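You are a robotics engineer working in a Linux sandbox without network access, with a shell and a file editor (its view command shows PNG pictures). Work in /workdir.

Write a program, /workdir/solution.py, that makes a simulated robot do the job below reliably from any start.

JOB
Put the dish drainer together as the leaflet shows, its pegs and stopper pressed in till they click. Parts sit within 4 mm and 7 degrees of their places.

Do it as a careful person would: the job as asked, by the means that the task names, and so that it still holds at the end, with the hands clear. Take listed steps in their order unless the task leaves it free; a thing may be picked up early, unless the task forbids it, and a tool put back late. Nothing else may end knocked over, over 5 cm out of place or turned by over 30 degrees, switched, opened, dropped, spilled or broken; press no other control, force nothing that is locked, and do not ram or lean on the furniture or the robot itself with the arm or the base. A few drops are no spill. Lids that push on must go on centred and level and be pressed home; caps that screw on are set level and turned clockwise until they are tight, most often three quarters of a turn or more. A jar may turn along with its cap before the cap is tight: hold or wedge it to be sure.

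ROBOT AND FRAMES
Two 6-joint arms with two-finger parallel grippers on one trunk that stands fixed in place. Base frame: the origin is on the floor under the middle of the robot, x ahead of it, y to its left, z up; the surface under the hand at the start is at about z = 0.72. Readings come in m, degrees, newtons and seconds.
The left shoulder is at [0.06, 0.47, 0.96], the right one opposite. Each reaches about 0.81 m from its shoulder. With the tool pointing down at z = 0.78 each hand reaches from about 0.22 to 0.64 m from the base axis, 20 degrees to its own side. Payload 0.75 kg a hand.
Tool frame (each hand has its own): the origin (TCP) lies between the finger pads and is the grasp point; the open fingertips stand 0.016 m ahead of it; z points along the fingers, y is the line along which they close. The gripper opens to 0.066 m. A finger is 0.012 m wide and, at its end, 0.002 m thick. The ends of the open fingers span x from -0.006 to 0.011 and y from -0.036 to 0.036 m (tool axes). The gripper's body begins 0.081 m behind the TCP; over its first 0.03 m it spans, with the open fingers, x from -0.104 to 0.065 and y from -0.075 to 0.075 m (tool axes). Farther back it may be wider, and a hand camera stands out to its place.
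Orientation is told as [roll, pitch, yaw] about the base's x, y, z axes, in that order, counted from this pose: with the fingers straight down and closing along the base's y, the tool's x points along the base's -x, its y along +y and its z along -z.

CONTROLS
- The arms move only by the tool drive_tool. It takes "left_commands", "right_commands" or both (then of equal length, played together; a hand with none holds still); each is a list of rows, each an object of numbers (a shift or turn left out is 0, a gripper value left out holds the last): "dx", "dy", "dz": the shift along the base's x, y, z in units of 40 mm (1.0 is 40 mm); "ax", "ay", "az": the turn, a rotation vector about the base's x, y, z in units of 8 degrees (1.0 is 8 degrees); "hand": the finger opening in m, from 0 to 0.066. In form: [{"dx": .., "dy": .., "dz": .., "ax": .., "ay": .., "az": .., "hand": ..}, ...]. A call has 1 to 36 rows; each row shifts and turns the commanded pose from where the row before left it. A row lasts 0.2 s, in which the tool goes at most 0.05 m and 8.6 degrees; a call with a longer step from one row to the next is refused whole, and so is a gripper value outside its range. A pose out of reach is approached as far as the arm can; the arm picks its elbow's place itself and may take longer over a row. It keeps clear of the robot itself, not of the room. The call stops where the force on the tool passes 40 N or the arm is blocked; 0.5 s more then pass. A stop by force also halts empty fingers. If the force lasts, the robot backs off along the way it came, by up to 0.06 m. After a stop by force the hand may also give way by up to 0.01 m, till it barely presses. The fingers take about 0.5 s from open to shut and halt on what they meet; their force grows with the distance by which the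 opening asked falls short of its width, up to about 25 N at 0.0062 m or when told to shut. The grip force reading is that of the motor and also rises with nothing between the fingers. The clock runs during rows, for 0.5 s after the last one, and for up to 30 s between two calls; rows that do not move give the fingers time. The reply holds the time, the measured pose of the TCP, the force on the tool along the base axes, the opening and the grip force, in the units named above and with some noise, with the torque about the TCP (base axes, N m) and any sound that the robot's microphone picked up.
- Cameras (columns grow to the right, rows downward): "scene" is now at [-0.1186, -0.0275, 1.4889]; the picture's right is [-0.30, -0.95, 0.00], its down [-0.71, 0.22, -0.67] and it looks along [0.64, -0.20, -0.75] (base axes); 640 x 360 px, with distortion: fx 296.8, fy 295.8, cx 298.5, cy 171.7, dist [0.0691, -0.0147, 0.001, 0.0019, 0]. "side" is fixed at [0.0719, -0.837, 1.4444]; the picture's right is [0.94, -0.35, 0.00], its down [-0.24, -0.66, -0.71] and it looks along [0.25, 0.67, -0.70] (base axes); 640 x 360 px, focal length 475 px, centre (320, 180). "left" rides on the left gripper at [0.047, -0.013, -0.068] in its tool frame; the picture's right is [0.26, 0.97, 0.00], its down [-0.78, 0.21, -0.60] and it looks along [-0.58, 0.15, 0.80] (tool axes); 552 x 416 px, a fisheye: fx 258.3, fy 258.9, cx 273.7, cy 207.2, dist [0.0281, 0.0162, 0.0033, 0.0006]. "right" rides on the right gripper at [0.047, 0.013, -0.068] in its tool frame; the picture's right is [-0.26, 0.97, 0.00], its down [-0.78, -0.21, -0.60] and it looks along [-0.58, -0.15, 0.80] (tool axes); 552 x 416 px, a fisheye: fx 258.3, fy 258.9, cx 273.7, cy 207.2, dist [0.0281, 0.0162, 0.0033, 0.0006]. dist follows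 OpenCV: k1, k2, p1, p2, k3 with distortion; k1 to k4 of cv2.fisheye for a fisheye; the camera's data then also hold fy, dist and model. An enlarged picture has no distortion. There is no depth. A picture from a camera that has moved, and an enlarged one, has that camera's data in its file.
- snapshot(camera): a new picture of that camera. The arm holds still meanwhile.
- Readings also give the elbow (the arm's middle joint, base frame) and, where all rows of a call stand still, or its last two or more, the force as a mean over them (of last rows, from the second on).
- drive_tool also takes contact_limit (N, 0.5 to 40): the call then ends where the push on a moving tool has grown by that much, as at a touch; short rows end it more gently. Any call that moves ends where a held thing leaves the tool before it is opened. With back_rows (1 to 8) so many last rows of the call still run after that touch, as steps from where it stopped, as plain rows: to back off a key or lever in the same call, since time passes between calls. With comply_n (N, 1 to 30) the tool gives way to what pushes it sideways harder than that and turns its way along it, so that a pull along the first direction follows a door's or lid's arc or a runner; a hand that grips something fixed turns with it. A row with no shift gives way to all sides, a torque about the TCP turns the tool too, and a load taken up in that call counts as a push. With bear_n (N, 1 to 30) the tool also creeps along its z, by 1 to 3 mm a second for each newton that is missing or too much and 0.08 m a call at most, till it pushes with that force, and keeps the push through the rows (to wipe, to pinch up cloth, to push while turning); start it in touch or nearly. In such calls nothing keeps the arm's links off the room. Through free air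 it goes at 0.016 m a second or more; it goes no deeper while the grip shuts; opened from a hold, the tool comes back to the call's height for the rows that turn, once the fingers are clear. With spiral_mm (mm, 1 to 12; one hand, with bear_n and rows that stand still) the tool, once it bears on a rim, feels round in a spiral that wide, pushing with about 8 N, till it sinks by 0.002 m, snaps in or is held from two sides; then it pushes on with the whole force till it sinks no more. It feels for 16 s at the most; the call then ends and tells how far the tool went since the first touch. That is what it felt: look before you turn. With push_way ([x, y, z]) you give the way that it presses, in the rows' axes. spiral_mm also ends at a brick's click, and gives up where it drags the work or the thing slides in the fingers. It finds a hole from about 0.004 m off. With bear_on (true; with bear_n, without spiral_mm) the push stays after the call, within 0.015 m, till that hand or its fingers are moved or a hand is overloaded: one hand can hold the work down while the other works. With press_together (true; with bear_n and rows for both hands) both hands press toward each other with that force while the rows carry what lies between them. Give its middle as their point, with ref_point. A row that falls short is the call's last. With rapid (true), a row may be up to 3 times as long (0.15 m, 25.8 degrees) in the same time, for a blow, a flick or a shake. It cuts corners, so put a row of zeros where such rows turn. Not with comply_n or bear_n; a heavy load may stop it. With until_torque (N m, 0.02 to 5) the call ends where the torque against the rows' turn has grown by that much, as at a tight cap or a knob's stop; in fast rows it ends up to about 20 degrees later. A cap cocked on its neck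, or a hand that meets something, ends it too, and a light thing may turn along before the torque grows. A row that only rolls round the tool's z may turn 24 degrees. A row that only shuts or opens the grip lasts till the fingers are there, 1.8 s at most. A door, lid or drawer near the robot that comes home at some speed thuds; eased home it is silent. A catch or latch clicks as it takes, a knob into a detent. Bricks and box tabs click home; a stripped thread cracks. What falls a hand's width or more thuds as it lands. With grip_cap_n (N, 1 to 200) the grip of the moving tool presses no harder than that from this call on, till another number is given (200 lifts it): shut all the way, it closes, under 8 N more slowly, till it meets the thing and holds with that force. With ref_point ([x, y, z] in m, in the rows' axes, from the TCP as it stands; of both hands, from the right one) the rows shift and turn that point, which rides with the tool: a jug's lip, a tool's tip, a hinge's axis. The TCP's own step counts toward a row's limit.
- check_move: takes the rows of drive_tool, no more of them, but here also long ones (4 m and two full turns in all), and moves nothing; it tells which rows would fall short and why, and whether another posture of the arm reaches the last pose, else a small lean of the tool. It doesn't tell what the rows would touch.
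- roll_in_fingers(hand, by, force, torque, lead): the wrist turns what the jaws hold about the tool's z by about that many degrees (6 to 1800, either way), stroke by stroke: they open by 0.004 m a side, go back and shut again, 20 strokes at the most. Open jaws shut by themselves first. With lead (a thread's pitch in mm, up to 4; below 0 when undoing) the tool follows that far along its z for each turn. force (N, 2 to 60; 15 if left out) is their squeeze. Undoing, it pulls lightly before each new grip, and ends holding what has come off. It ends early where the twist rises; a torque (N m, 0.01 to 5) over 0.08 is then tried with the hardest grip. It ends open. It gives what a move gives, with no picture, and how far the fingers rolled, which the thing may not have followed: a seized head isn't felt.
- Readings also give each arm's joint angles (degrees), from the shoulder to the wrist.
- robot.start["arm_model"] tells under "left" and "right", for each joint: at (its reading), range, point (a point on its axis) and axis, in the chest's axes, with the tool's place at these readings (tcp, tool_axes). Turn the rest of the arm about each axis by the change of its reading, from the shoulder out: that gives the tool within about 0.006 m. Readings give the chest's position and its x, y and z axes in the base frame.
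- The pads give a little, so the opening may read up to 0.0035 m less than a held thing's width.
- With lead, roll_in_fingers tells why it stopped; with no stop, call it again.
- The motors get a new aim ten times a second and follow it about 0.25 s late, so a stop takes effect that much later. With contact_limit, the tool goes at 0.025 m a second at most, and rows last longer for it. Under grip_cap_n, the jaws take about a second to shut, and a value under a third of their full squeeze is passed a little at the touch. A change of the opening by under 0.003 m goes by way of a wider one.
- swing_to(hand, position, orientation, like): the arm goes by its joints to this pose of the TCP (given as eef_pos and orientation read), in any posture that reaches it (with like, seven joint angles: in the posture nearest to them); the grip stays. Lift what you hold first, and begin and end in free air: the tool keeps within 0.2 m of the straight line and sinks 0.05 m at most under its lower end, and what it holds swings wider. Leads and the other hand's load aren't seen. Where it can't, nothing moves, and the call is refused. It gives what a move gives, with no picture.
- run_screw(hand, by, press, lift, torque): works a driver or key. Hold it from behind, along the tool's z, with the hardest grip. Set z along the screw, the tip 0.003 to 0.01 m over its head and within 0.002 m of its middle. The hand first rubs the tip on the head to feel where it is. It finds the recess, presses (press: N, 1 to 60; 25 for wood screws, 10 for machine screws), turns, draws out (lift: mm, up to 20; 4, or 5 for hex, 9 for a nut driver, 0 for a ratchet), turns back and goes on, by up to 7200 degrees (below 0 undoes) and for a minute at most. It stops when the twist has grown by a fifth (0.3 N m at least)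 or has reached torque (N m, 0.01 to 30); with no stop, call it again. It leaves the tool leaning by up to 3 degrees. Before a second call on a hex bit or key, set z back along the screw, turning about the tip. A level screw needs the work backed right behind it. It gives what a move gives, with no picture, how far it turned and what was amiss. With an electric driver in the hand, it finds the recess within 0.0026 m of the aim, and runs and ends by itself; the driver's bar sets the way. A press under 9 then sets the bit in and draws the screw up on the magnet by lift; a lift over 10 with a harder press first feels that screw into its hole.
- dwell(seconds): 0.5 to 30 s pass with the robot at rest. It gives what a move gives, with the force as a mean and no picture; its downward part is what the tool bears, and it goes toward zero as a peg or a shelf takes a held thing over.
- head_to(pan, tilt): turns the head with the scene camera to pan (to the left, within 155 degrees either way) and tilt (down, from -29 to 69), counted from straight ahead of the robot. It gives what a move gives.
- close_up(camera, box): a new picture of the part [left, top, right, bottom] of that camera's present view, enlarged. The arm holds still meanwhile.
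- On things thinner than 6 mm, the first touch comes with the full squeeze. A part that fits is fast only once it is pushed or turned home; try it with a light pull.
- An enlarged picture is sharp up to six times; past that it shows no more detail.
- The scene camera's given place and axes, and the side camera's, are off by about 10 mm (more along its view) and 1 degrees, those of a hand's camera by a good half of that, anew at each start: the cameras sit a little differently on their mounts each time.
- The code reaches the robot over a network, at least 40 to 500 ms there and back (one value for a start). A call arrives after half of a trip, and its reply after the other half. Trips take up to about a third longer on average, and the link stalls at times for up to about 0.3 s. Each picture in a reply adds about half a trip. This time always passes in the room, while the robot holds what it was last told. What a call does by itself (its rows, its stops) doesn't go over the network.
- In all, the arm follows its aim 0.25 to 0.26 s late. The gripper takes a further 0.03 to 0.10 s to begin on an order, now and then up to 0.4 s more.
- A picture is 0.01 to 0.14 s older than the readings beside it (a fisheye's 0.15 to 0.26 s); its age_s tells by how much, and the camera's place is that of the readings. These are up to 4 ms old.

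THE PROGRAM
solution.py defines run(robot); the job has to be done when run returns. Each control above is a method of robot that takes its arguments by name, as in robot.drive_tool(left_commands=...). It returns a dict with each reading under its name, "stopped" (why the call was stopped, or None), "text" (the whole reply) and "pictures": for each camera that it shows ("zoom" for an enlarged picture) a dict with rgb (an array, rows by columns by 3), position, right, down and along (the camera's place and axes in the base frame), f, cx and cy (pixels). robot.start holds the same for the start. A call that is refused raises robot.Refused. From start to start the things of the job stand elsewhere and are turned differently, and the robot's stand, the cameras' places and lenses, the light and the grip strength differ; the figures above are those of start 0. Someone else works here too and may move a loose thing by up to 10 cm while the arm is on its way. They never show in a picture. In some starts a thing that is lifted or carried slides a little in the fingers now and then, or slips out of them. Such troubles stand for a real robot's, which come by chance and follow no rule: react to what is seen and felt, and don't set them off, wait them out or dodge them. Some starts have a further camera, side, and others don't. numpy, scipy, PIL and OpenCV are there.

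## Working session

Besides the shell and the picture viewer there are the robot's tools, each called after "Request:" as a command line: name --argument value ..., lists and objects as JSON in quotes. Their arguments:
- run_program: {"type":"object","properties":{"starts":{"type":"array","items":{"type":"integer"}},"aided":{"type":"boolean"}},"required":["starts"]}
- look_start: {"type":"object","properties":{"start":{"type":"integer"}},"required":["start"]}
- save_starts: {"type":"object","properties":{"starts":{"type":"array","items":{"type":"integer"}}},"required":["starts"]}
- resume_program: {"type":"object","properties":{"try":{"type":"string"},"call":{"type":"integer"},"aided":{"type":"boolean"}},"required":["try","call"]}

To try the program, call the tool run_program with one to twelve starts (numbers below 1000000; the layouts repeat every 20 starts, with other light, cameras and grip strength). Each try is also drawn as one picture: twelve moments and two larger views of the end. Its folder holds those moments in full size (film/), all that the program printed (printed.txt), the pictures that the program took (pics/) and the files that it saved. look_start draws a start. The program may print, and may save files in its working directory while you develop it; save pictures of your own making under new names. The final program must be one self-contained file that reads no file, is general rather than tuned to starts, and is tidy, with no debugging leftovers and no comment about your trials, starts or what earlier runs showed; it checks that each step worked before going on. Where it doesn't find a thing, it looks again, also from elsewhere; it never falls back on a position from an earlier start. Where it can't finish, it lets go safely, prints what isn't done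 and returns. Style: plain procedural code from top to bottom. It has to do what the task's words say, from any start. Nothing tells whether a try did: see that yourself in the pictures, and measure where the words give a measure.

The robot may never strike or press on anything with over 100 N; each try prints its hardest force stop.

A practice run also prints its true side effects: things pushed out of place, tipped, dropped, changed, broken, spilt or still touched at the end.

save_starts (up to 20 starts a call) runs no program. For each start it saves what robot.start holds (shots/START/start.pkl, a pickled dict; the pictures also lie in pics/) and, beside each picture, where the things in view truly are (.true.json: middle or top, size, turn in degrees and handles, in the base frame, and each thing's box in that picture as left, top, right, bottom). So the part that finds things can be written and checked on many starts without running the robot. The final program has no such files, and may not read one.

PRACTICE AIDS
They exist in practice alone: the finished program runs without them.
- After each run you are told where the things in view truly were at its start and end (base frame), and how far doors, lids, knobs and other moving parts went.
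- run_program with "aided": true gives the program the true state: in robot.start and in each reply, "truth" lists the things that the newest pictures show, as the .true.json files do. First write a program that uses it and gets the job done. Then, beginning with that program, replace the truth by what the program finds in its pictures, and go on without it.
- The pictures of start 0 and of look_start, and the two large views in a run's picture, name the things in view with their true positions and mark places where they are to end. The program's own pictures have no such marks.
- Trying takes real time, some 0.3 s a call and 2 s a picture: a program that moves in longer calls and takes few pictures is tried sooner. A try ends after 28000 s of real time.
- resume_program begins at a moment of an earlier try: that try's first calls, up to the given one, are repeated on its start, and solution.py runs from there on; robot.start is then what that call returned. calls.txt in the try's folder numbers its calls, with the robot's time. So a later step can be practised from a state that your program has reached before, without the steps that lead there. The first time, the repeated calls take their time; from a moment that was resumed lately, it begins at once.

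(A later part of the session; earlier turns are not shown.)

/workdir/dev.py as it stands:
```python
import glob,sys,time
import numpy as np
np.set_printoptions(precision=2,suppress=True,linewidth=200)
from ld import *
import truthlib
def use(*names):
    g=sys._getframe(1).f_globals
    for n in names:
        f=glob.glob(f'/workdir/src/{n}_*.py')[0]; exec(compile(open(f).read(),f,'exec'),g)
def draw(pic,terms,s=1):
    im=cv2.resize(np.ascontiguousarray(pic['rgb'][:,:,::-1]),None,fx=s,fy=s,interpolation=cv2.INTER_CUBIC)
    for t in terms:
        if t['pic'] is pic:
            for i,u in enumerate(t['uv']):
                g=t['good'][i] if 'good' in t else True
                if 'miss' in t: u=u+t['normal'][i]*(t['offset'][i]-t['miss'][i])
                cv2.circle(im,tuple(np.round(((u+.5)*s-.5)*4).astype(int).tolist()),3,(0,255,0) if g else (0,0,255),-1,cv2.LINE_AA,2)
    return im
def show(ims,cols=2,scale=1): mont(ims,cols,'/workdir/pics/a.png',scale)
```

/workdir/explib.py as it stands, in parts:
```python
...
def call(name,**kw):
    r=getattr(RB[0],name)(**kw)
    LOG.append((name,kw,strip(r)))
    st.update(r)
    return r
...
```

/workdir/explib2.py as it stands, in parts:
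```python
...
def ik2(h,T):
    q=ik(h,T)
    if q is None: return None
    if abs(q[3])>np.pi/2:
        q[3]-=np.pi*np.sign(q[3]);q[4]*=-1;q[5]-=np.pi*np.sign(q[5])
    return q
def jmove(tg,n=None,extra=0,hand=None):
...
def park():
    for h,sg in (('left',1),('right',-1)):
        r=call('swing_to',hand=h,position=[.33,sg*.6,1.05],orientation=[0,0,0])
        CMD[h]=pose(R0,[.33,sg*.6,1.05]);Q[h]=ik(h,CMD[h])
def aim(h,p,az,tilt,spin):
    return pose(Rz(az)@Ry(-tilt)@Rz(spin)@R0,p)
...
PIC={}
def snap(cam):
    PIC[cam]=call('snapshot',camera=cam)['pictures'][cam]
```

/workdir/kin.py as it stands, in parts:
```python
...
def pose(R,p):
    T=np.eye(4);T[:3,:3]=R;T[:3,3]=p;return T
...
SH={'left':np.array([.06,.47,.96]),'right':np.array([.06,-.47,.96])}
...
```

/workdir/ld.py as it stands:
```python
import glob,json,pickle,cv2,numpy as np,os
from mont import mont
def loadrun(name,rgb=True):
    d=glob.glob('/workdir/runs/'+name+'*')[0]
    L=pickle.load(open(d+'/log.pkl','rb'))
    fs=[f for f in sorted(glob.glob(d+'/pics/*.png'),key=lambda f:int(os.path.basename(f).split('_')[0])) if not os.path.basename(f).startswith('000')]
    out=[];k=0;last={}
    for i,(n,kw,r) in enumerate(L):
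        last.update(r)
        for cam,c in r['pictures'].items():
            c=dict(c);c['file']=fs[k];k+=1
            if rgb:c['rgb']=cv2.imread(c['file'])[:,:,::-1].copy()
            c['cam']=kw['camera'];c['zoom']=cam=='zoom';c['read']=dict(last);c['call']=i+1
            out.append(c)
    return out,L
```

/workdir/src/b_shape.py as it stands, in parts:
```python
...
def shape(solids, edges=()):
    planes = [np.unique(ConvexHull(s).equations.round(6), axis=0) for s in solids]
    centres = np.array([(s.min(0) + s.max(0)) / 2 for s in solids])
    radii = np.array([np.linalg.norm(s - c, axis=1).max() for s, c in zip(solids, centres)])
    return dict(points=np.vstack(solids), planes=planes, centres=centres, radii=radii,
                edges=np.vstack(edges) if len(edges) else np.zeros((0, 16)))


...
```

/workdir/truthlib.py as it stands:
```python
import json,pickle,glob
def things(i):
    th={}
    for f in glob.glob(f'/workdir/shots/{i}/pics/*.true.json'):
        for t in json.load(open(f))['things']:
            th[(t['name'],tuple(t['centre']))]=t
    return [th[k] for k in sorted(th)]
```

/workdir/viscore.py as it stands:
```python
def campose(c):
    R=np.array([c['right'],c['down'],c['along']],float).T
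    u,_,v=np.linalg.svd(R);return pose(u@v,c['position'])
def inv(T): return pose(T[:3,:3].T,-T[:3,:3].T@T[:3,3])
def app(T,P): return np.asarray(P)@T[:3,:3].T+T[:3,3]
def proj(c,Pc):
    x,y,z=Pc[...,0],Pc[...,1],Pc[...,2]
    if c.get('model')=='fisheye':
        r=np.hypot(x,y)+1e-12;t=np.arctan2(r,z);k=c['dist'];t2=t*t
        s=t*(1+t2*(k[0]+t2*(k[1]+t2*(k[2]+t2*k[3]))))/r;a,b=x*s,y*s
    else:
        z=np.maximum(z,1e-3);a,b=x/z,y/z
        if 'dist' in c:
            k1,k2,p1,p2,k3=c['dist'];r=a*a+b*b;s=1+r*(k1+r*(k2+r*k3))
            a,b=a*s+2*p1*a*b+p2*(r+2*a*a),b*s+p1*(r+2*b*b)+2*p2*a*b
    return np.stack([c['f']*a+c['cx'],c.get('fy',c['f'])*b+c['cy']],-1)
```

View /workdir/pics/a.png

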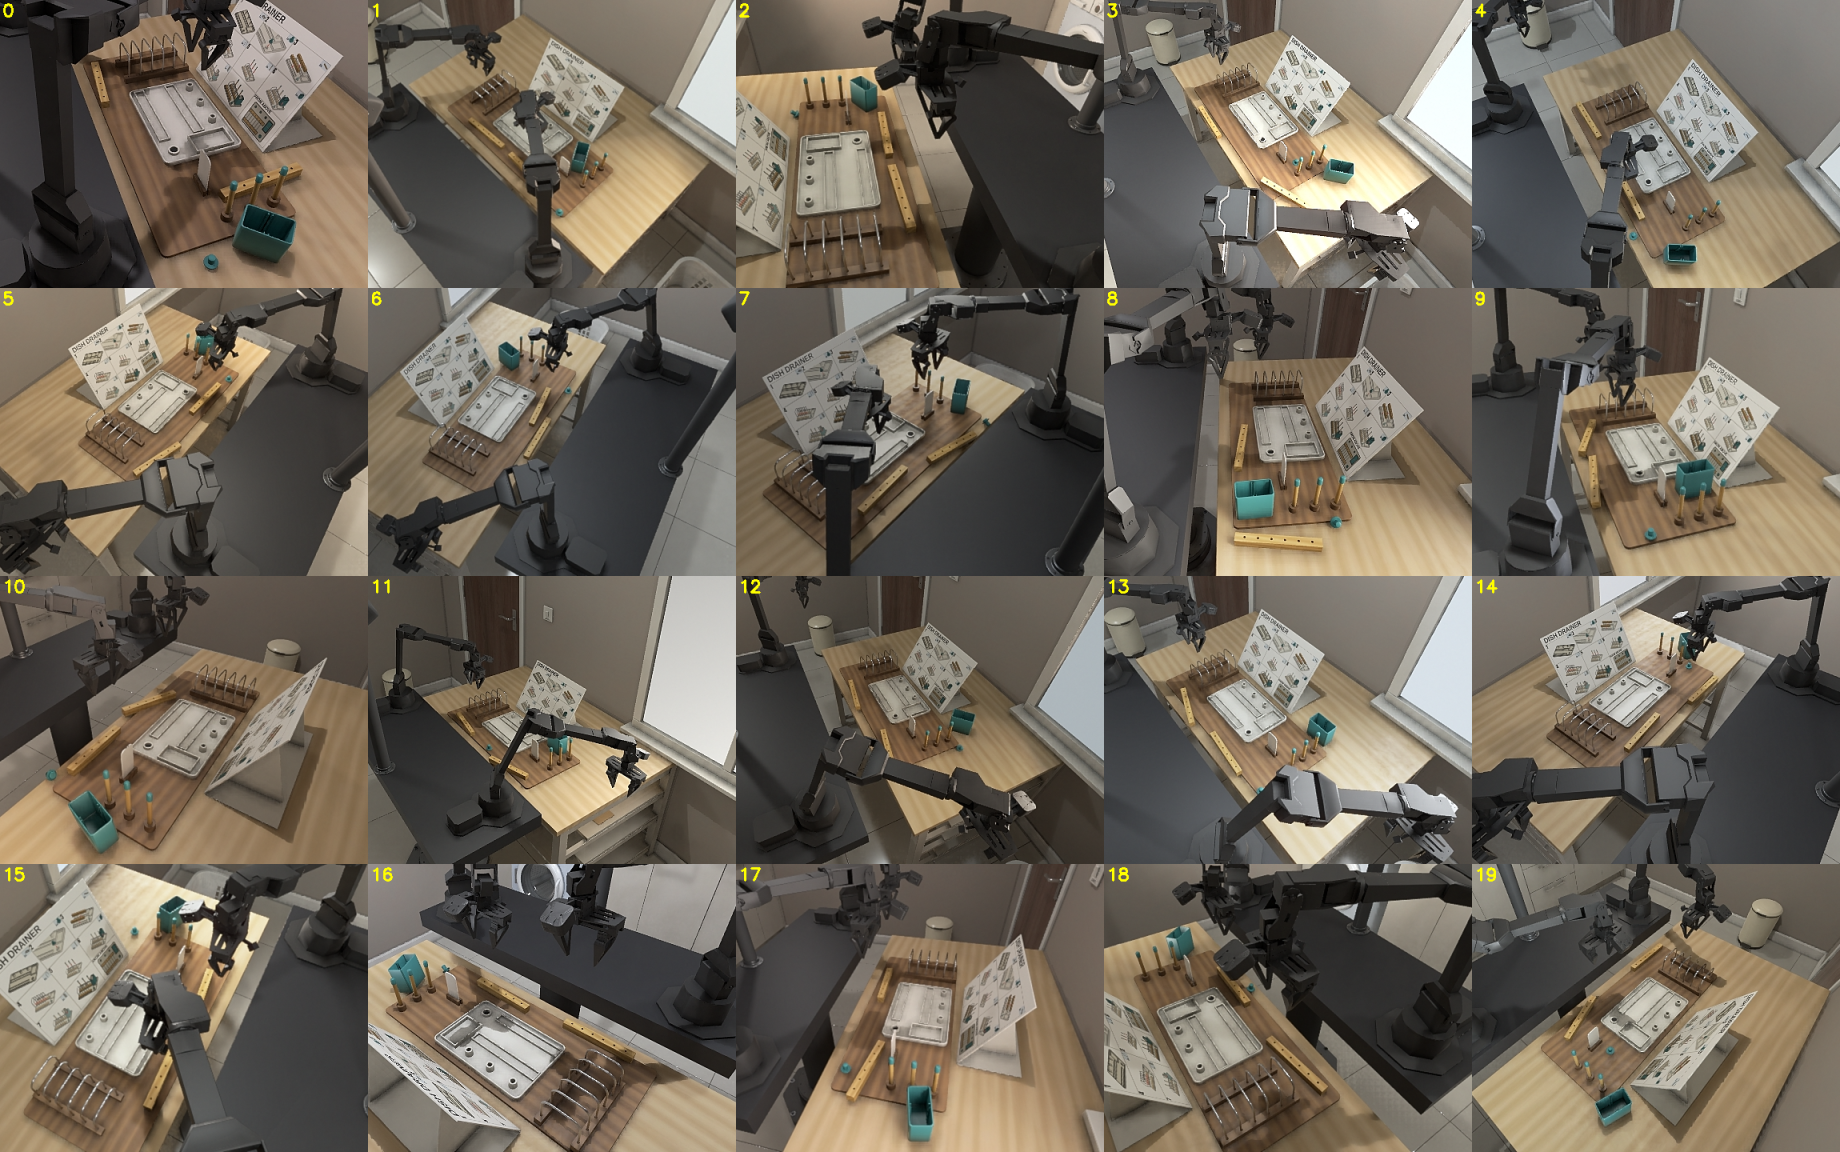

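```bash
cd /workdir && cat kin.py explib.py viscore.py explib2.py > solution.py && cat >> solution.py <<'E'
def main():
    rng=np.random.default_rng(int(st['right_eef_pos'][0]*1e4))
    park()
    call('head_to',pan=-3,tilt=52);snap('scene');th=list(st['truth'])
    c=PIC['scene'];cx,cy=int(c['cx']),int(c['cy'])
    for j in range(3):
        for i in range(4):
            l=cx-250+i*125-12;t=cy-115+j*78-3
            call('close_up',camera='scene',box=[l,t,l+149,t+84])
    P={h:Q[h] for h in Q};n={}
    for t in th:
        n[t['name']]=n.get(t['name'],0)+1
        if t['name'] in('oak work board','drainer base') or n[t['name']]>(2 if 'rail' in t['name'] or 'hoop' in t['name'] else 1): continue
        C=np.array(t['centre']);h='left' if C[1]>0 else 'right';k=0
        for _ in range(3000):
            d=C-SH[h];T=aim(h,[0,0,0],np.arctan2(d[1],d[0])+rng.uniform(-1.,1.),rng.uniform(-.1,.8),rng.uniform(-.6,.6))
            top=np.r_[C[:2],(C[2]+t['foot_top_z'][1])/2]
            T[:3,3]=top-T[:3,:3]@[rng.uniform(-.02,.02),0,rng.uniform(.08,.17)]
            q=ik2(h,T)
            if q is None or q[2]<.6 or abs(q[4])<.2 or T[2,3]<.885: continue
            up=ik2(h,pose(T[:3,:3],T[:3,3]+[-.01,0,.09]))
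            if up is None or up[2]<.5: continue
            jmove({h:up});jmove({h:q},extra=1);call('close_up',camera=h,box=[96,0,456,280]);jmove({h:up});k+=1
            if k==2: break
        jmove({h:P[h]})
E
```

```text
(no output)
```

Request:
run_program --starts '[21,22,23,27,30,32]' --aided true

```text
start 21: the program ran to its end; ended at 128 s after 88 calls; force stops 0; side effects: none; picture: runs/007_start21/film.png
truly, at the start (base frame, m): bamboo rail middle [0.32, 0.155, 0.742], turned -87.0 degrees; bamboo rail middle [0.32, -0.115, 0.742], turned -92.0 degrees; plate hoop middle [0.402, 0.3, 0.779], turned -90.0 degrees; plate hoop middle [0.44, 0.3, 0.779], turned -90.0 degrees; plate hoop middle [0.478, 0.3, 0.779], turned -90.0 degrees; plate hoop middle [0.516, 0.3, 0.779], turned -90.0 degrees; plate hoop middle [0.554, 0.3, 0.779], turned -90.0 degrees; plate hoop middle [0.592, 0.3, 0.779], turned -90.0 degrees; cutlery cup middle [0.518, -0.239, 0.777], turned -61.0 degrees; cup divider middle [0.435, -0.225, 0.786], turned -90.0 degrees; glass peg middle [0.57, -0.325, 0.792], turned -90.0 degrees; glass peg middle [0.51, -0.325, 0.792], turned -90.0 degrees; glass peg middle [0.45, -0.325, 0.792], turned -90.0 degrees; drain stopper middle [0.285, -0.345, 0.744], turned 24.0 degrees; oak work board middle [0.445, 0.02, 0.735], turned -90.0 degrees; drainer base middle [0.485, 0.02, 0.742], turned -90.0 degrees
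truly, at the end (base frame, m): bamboo rail middle [0.32, 0.155, 0.742], turned -87.0 degrees; bamboo rail middle [0.32, -0.115, 0.742], turned -92.0 degrees; plate hoop middle [0.402, 0.3, 0.779], turned -90.0 degrees; plate hoop middle [0.44, 0.3, 0.779], turned -90.0 degrees; plate hoop middle [0.478, 0.3, 0.779], turned -90.0 degrees; plate hoop middle [0.516, 0.3, 0.779], turned -90.0 degrees; plate hoop middle [0.554, 0.3, 0.779], turned -90.0 degrees; plate hoop middle [0.592, 0.3, 0.779], turned -90.0 degrees; cutlery cup middle [0.518, -0.239, 0.777], turned -61.0 degrees; cup divider middle [0.435, -0.225, 0.786], turned -90.0 degrees; glass peg middle [0.57, -0.325, 0.792], turned -90.0 degrees; glass peg middle [0.51, -0.325, 0.792], turned -90.0 degrees; glass peg middle [0.45, -0.325, 0.792], turned -90.0 degrees; drain stopper middle [0.285, -0.345, 0.744], turned 24.0 degrees

start 22: the program ran to its end; ended at 138 s after 88 calls; force stops 0; side effects: none; picture: runs/007_start22/film.png
truly, at the start (base frame, m): bamboo rail middle [0.37, 0.105, 0.742], turned -87.0 degrees; bamboo rail middle [0.37, -0.165, 0.742], turned -92.0 degrees; plate hoop middle [0.452, 0.25, 0.779], turned -90.0 degrees; plate hoop middle [0.49, 0.25, 0.779], turned -90.0 degrees; plate hoop middle [0.528, 0.25, 0.779], turned -90.0 degrees; plate hoop middle [0.566, 0.25, 0.779], turned -90.0 degrees; plate hoop middle [0.604, 0.25, 0.779], turned -90.0 degrees; plate hoop middle [0.642, 0.25, 0.779], turned -90.0 degrees; cutlery cup middle [0.418, -0.363, 0.777], turned -149.0 degrees; cup divider middle [0.485, -0.275, 0.786], turned -90.0 degrees; glass peg middle [0.62, -0.375, 0.792], turned -90.0 degrees; glass peg middle [0.56, -0.375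, 0.792], turned -90.0 degrees; glass peg middle [0.5, -0.375, 0.792], turned -90.0 degrees; drain stopper middle [0.675, -0.336, 0.736], turned -41.0 degrees; oak work board middle [0.495, -0.03, 0.735], turned -90.0 degrees; drainer base middle [0.535, -0.03, 0.742], turned -90.0 degrees
truly, at the end (base frame, m): bamboo rail middle [0.37, 0.105, 0.742], turned -87.0 degrees; bamboo rail middle [0.37, -0.165, 0.742], turned -92.0 degrees; plate hoop middle [0.452, 0.25, 0.779], turned -90.0 degrees; plate hoop middle [0.49, 0.25, 0.779], turned -90.0 degrees; plate hoop middle [0.528, 0.25, 0.779], turned -90.0 degrees; plate hoop middle [0.566, 0.25, 0.779], turned -90.0 degrees; plate hoop middle [0.604, 0.25, 0.779], turned -90.0 degrees; plate hoop middle [0.642, 0.25, 0.779], turned -90.0 degrees; cutlery cup middle [0.418, -0.363, 0.777], turned -149.0 degrees; cup divider middle [0.485, -0.275, 0.786], turned -90.0 degrees; glass peg middle [0.62, -0.375, 0.792], turned -90.0 degrees; glass peg middle [0.56, -0.375, 0.792], turned -90.0 degrees; glass peg middle [0.5, -0.375, 0.792], turned -90.0 degrees; drain stopper middle [0.675, -0.336, 0.736], turned -41.0 degrees

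start 23: the program ran to its end; ended at 127 s after 88 calls; force stops 0; side effects: none; picture: runs/007_start23/film.png
truly, at the start (base frame, m): bamboo rail middle [0.301, 0.187, 0.732], turned 90.0 degrees; bamboo rail middle [0.397, -0.328, 0.741], turned 118.0 degrees; plate hoop middle [0.452, 0.35, 0.779], turned -90.0 degrees; plate hoop middle [0.49, 0.35, 0.779], turned -90.0 degrees; plate hoop middle [0.528, 0.35, 0.779], turned -90.0 degrees; plate hoop middle [0.566, 0.35, 0.779], turned -90.0 degrees; plate hoop middle [0.604, 0.35, 0.779], turned -90.0 degrees; plate hoop middle [0.642, 0.35, 0.779], turned -90.0 degrees; cutlery cup middle [0.632, -0.371, 0.773], turned 48.0 degrees; cup divider middle [0.485, -0.175, 0.786], turned -90.0 degrees; glass peg middle [0.62, -0.275, 0.792], turned -90.0 degrees; glass peg middle [0.56, -0.275, 0.792], turned -90.0 degrees; glass peg middle [0.5, -0.275, 0.792], turned -90.0 degrees; drain stopper middle [0.524, -0.229, 0.744], turned -12.0 degrees; oak work board middle [0.495, 0.07, 0.735], turned -90.0 degrees; drainer base middle [0.535, 0.07, 0.742], turned -90.0 degrees
truly, at the end (base frame, m): bamboo rail middle [0.301, 0.187, 0.732], turned 90.0 degrees; bamboo rail middle [0.397, -0.328, 0.741], turned 118.0 degrees; plate hoop middle [0.452, 0.35, 0.779], turned -90.0 degrees; plate hoop middle [0.49, 0.35, 0.779], turned -90.0 degrees; plate hoop middle [0.528, 0.35, 0.779], turned -90.0 degrees; plate hoop middle [0.566, 0.35, 0.779], turned -90.0 degrees; plate hoop middle [0.604, 0.35, 0.779], turned -90.0 degrees; plate hoop middle [0.642, 0.35, 0.779], turned -90.0 degrees; cutlery cup middle [0.632, -0.371, 0.773], turned 48.0 degrees; cup divider middle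 [0.485, -0.175, 0.786], turned -90.0 degrees; glass peg middle [0.62, -0.275, 0.792], turned -90.0 degrees; glass peg middle [0.56, -0.275, 0.792], turned -90.0 degrees; glass peg middle [0.5, -0.275, 0.792], turned -90.0 degrees; drain stopper middle [0.524, -0.229, 0.744], turned -12.0 degrees

start 27: the program ran to its end; ended at 132 s after 88 calls; force stops 0; side effects: none; picture: runs/007_start27/film.png
truly, at the start (base frame, m): bamboo rail middle [0.32, 0.055, 0.742], turned -87.0 degrees; bamboo rail middle [0.266, -0.241, 0.739], turned -101.0 degrees; plate hoop middle [0.402, 0.2, 0.779], turned -90.0 degrees; plate hoop middle [0.44, 0.2, 0.779], turned -90.0 degrees; plate hoop middle [0.478, 0.2, 0.779], turned -90.0 degrees; plate hoop middle [0.516, 0.2, 0.779], turned -90.0 degrees; plate hoop middle [0.554, 0.2, 0.779], turned -90.0 degrees; plate hoop middle [0.592, 0.2, 0.779], turned -90.0 degrees; cutlery cup middle [0.379, -0.453, 0.777], turned -155.0 degrees; cup divider middle [0.435, -0.325, 0.786], turned -90.0 degrees; glass peg middle [0.57, -0.425, 0.792], turned -90.0 degrees; glass peg middle [0.51, -0.425, 0.792], turned -90.0 degrees; glass peg middle [0.45, -0.425, 0.792], turned -90.0 degrees; drain stopper middle [0.245, -0.438, 0.732], turned -59.0 degrees; oak work board middle [0.445, -0.08, 0.735], turned -90.0 degrees; drainer base middle [0.485, -0.08, 0.742], turned -90.0 degrees
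truly, at the end (base frame, m): bamboo rail middle [0.32, 0.055, 0.742], turned -87.0 degrees; bamboo rail middle [0.266, -0.241, 0.739], turned -101.0 degrees; plate hoop middle [0.402, 0.2, 0.779], turned -90.0 degrees; plate hoop middle [0.44, 0.2, 0.779], turned -90.0 degrees; plate hoop middle [0.478, 0.2, 0.779], turned -90.0 degrees; plate hoop middle [0.516, 0.2, 0.779], turned -90.0 degrees; plate hoop middle [0.554, 0.2, 0.779], turned -90.0 degrees; plate hoop middle [0.592, 0.2, 0.779], turned -90.0 degrees; cutlery cup middle [0.379, -0.453, 0.777], turned -155.0 degrees; cup divider middle [0.435, -0.325, 0.786], turned -90.0 degrees; glass peg middle [0.57, -0.425, 0.792], turned -90.0 degrees; glass peg middle [0.51, -0.425, 0.792], turned -90.0 degrees; glass peg middle [0.45, -0.425, 0.792], turned -90.0 degrees; drain stopper middle [0.245, -0.438, 0.732], turned -59.0 degrees

start 30: the program ran to its end; ended at 150 s after 88 calls; force stops 0; side effects: none; picture: runs/007_start30/film.png
truly, at the start (base frame, m): bamboo rail middle [0.344, 0.1, 0.742], turned 65.0 degrees; bamboo rail middle [0.342, -0.195, 0.742], turned 91.0 degrees; plate hoop middle [0.452, 0.3, 0.779], turned -90.0 degrees; plate hoop middle [0.49, 0.3, 0.779], turned -90.0 degrees; plate hoop middle [0.528, 0.3, 0.779], turned -90.0 degrees; plate hoop middle [0.566, 0.3, 0.779], turned -90.0 degrees; plate hoop middle [0.604, 0.3, 0.779], turned -90.0 degrees; plate hoop middle [0.642, 0.3, 0.779], turned -90.0 degrees; cutlery cup middle [0.523, -0.404, 0.773], turned 72.0 degrees; cup divider middle [0.485, -0.225, 0.786], turned -90.0 degrees; glass peg middle [0.62, -0.325, 0.792], turned -90.0 degrees; glass peg middle [0.56, -0.325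, 0.792], turned -90.0 degrees; glass peg middle [0.5, -0.325, 0.792], turned -90.0 degrees; drain stopper middle [0.296, -0.337, 0.732], turned -108.0 degrees; oak work board middle [0.495, 0.02, 0.735], turned -90.0 degrees; drainer base middle [0.535, 0.02, 0.742], turned -90.0 degrees
truly, at the end (base frame, m): bamboo rail middle [0.344, 0.1, 0.742], turned 65.0 degrees; bamboo rail middle [0.342, -0.195, 0.742], turned 91.0 degrees; plate hoop middle [0.452, 0.3, 0.779], turned -90.0 degrees; plate hoop middle [0.49, 0.3, 0.779], turned -90.0 degrees; plate hoop middle [0.528, 0.3, 0.779], turned -90.0 degrees; plate hoop middle [0.566, 0.3, 0.779], turned -90.0 degrees; plate hoop middle [0.604, 0.3, 0.779], turned -90.0 degrees; plate hoop middle [0.642, 0.3, 0.779], turned -90.0 degrees; cutlery cup middle [0.523, -0.404, 0.773], turned 72.0 degrees; cup divider middle [0.485, -0.225, 0.786], turned -90.0 degrees; glass peg middle [0.62, -0.325, 0.792], turned -90.0 degrees; glass peg middle [0.56, -0.325, 0.792], turned -90.0 degrees; glass peg middle [0.5, -0.325, 0.792], turned -90.0 degrees; drain stopper middle [0.296, -0.337, 0.732], turned -108.0 degrees

start 32: the program ran to its end; ended at 148 s after 88 calls; force stops 0; side effects: none; picture: runs/007_start32/film.png
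truly, at the start (base frame, m): bamboo rail middle [0.383, 0.138, 0.742], turned -99.0 degrees; bamboo rail middle [0.396, -0.268, 0.742], turned 78.0 degrees; plate hoop middle [0.502, 0.3, 0.779], turned -90.0 degrees; plate hoop middle [0.54, 0.3, 0.779], turned -90.0 degrees; plate hoop middle [0.578, 0.3, 0.779], turned -90.0 degrees; plate hoop middle [0.616, 0.3, 0.779], turned -90.0 degrees; plate hoop middle [0.654, 0.3, 0.779], turned -90.0 degrees; plate hoop middle [0.692, 0.3, 0.779], turned -90.0 degrees; cutlery cup middle [0.768, -0.284, 0.767], turned 43.0 degrees; cup divider middle [0.535, -0.225, 0.786], turned -90.0 degrees; glass peg middle [0.67, -0.325, 0.792], turned -90.0 degrees; glass peg middle [0.61, -0.325, 0.792], turned -90.0 degrees; glass peg middle [0.55, -0.325, 0.792], turned -90.0 degrees; drain stopper middle [0.695, -0.391, 0.736], turned 105.0 degrees; oak work board middle [0.545, 0.02, 0.735], turned -90.0 degrees; drainer base middle [0.585, 0.02, 0.742], turned -90.0 degrees
truly, at the end (base frame, m): bamboo rail middle [0.383, 0.138, 0.742], turned -99.0 degrees; bamboo rail middle [0.396, -0.268, 0.742], turned 78.0 degrees; plate hoop middle [0.502, 0.3, 0.779], turned -90.0 degrees; plate hoop middle [0.54, 0.3, 0.779], turned -90.0 degrees; plate hoop middle [0.578, 0.3, 0.779], turned -90.0 degrees; plate hoop middle [0.616, 0.3, 0.779], turned -90.0 degrees; plate hoop middle [0.654, 0.3, 0.779], turned -90.0 degrees; plate hoop middle [0.692, 0.3, 0.779], turned -90.0 degrees; cutlery cup middle [0.768, -0.284, 0.767], turned 43.0 degrees; cup divider middle [0.535, -0.225, 0.786], turned -90.0 degrees; glass peg middle [0.67, -0.325, 0.792], turned -90.0 degrees; glass peg middle [0.61, -0.325, 0.792], turned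 -90.0 degrees; glass peg middle [0.55, -0.325, 0.792], turned -90.0 degrees; drain stopper middle [0.695, -0.391, 0.736], turned 105.0 degrees
```

```bash
cd /workdir && cat > t.py <<'E'
from dev import *
use('a','b','d')
def mosaic(tiles,f=1200):
    c=tiles[0];W,H=2080,1000;cx,cy=1040,480
    out=np.zeros((H,W,3),np.float32);wt=np.zeros((H,W,1),np.float32)
    for t in tiles:
        s=f/t['f'];M=np.array([[s,0,cx-.5-s*(t['cx']-.5)],[0,s,cy-.5-s*(t['cy']-.5)]])
        h,w=t['rgb'].shape[:2];m=np.minimum.outer(np.minimum(np.arange(h),np.arange(h)[::-1]),np.minimum(np.arange(w),np.arange(w)[::-1])).astype(np.float32)
        m=cv2.warpAffine(m,M,(W,H))[...,None];out+=cv2.warpAffine(t['rgb'],M,(W,H),flags=cv2.INTER_CUBIC,borderMode=cv2.BORDER_REPLICATE)*m;wt+=m
    return (out/(wt+1e-6)).astype(np.uint8)
ims=[]
for r in ('007_start23','007_start32'):
    P,L=loadrun(r)
    for p in P[:13]: print(p['f'],p['cx'],p['cy'],p['along'],p['position'],p['rgb'].shape)
    ims.append(mosaic(P[1:13])[:,:,::-1])
show(ims,1,.8)
E
python t.py
```

```text
255.4 298.5 171.7 [ 0.61 -0.03 -0.79] [-0.12 -0.    1.49] (360, 640, 3)
1101.0 1099.7 502.5 [ 0.61 -0.03 -0.79] [-0.12 -0.    1.49] (358, 640, 3)
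1099.9 586.8 506.2 [ 0.61 -0.03 -0.79] [-0.12 -0.    1.49] (358, 640, 3)
1096.6 59.7 505.1 [ 0.61 -0.03 -0.79] [-0.12 -0.    1.49] (358, 640, 3)
1102.1 -450.0 501.5 [ 0.61 -0.03 -0.79] [-0.12 -0.    1.49] (358, 640, 3)
1099.9 1101.0 173.7 [ 0.61 -0.03 -0.79] [-0.12 -0.    1.49] (358, 640, 3)
1088.1 584.1 173.7 [ 0.61 -0.03 -0.79] [-0.12 -0.    1.49] (358, 640, 3)
1088.1 61.6 173.7 [ 0.61 -0.03 -0.79] [-0.12 -0.    1.49] (358, 640, 3)
1103.2 -453.2 173.9 [ 0.61 -0.03 -0.79] [-0.12 -0.    1.49] (358, 640, 3)
1099.9 1098.2 -152.7 [ 0.61 -0.03 -0.79] [-0.12 -0.    1.49] (358, 640, 3)
1101.0 586.6 -158.1 [ 0.61 -0.03 -0.79] [-0.12 -0.    1.49] (358, 640, 3)
1099.9 59.3 -157.6 [ 0.61 -0.03 -0.79] [-0.12 -0.    1.49] (358, 640, 3)
1101.0 -448.3 -151.7 [ 0.61 -0.03 -0.79] [-0.12 -0.    1.49] (358, 640, 3)
239.6 298.5 171.7 [ 0.61 -0.03 -0.79] [-0.12 -0.    1.49] (360, 640, 3)
1035.1 1098.3 502.0 [ 0.61 -0.03 -0.79] [-0.12 -0.    1.49] (358, 640, 3)
1033.0 586.3 506.0 [ 0.61 -0.03 -0.79] [-0.12 -0.    1.49] (358, 640, 3)
1031.0 60.1 504.9 [ 0.61 -0.03 -0.79] [-0.12 -0.    1.49] (358, 640, 3)
1036.1 -448.2 501.1 [ 0.61 -0.03 -0.79] [-0.12 -0.    1.49] (358, 640, 3)
1034.1 1099.8 173.8 [ 0.61 -0.03 -0.79] [-0.12 -0.    1.49] (358, 640, 3)
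1021.0 583.2 173.7 [ 0.61 -0.03 -0.79] [-0.12 -0.    1.49] (358, 640, 3)
1021.0 62.3 173.7 [ 0.61 -0.03 -0.79] [-0.12 -0.    1.49] (358, 640, 3)
1037.1 -451.5 174.0 [ 0.61 -0.03 -0.79] [-0.12 -0.    1.49] (358, 640, 3)
1034.1 1096.5 -152.1 [ 0.61 -0.03 -0.79] [-0.12 -0.    1.49] (358, 640, 3)
1036.1 586.9 -158.4 [ 0.61 -0.03 -0.79] [-0.12 -0.    1.49] (358, 640, 3)
1033.0 59.8 -157.3 [ 0.61 -0.03 -0.79] [-0.12 -0.    1.49] (358, 640, 3)
1035.1 -446.5 -151.2 [ 0.61 -0.03 -0.79] [-0.12 -0.    1.49] (358, 640, 3)
```

View /workdir/pics/a.png

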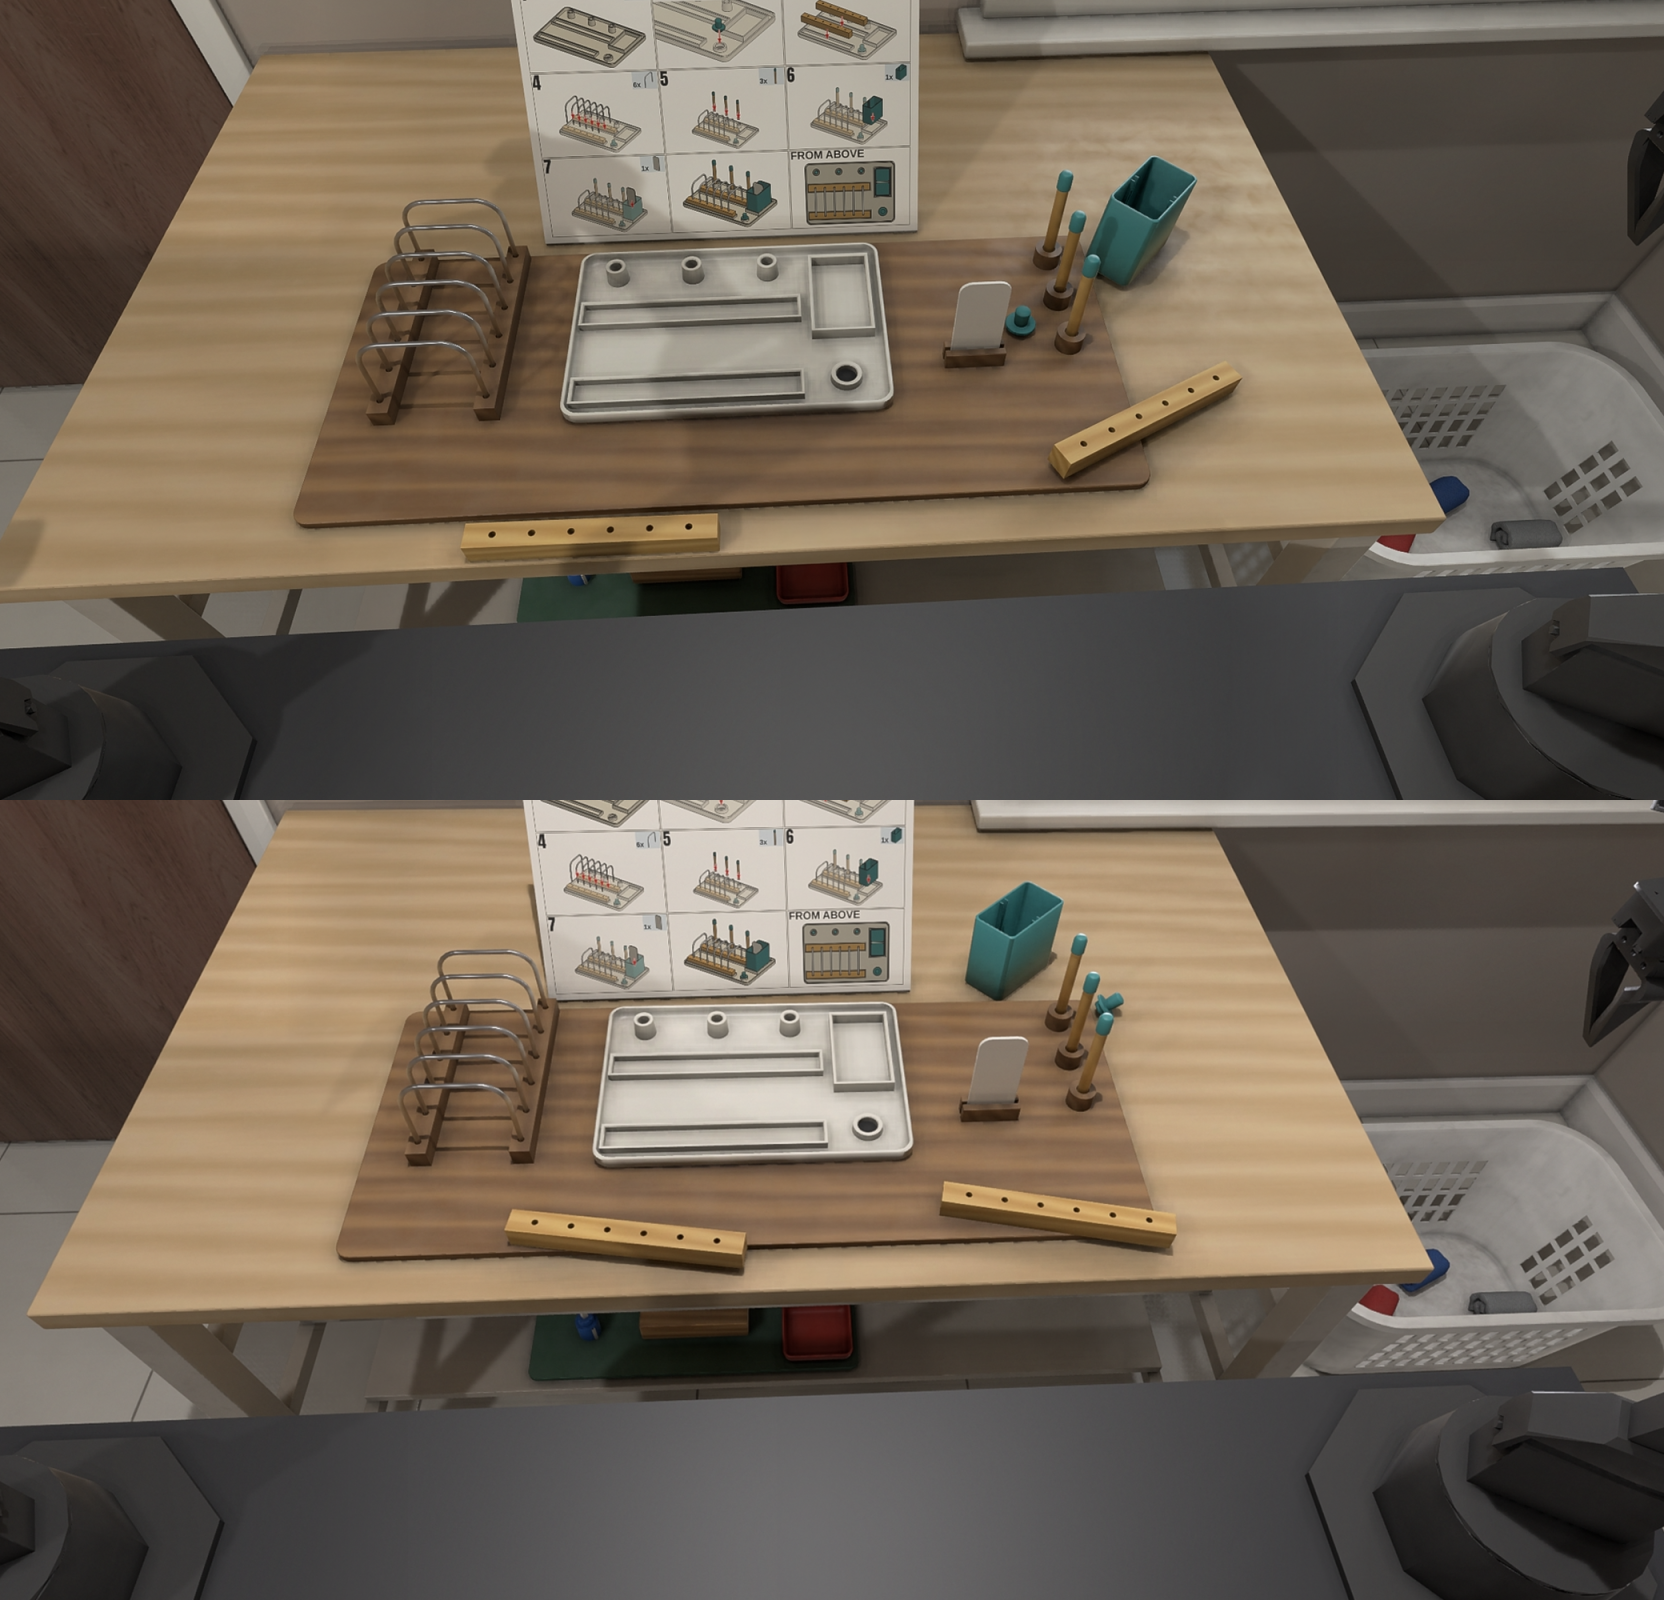

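```bash
cd /workdir && cat > t.py <<'E'
from dev import *
P,L=loadrun('007_start30')
show([p['rgb'][:,:,::-1] for p in P[13:]],4,.85)
E
python t.py
```

```text
(no output)
```

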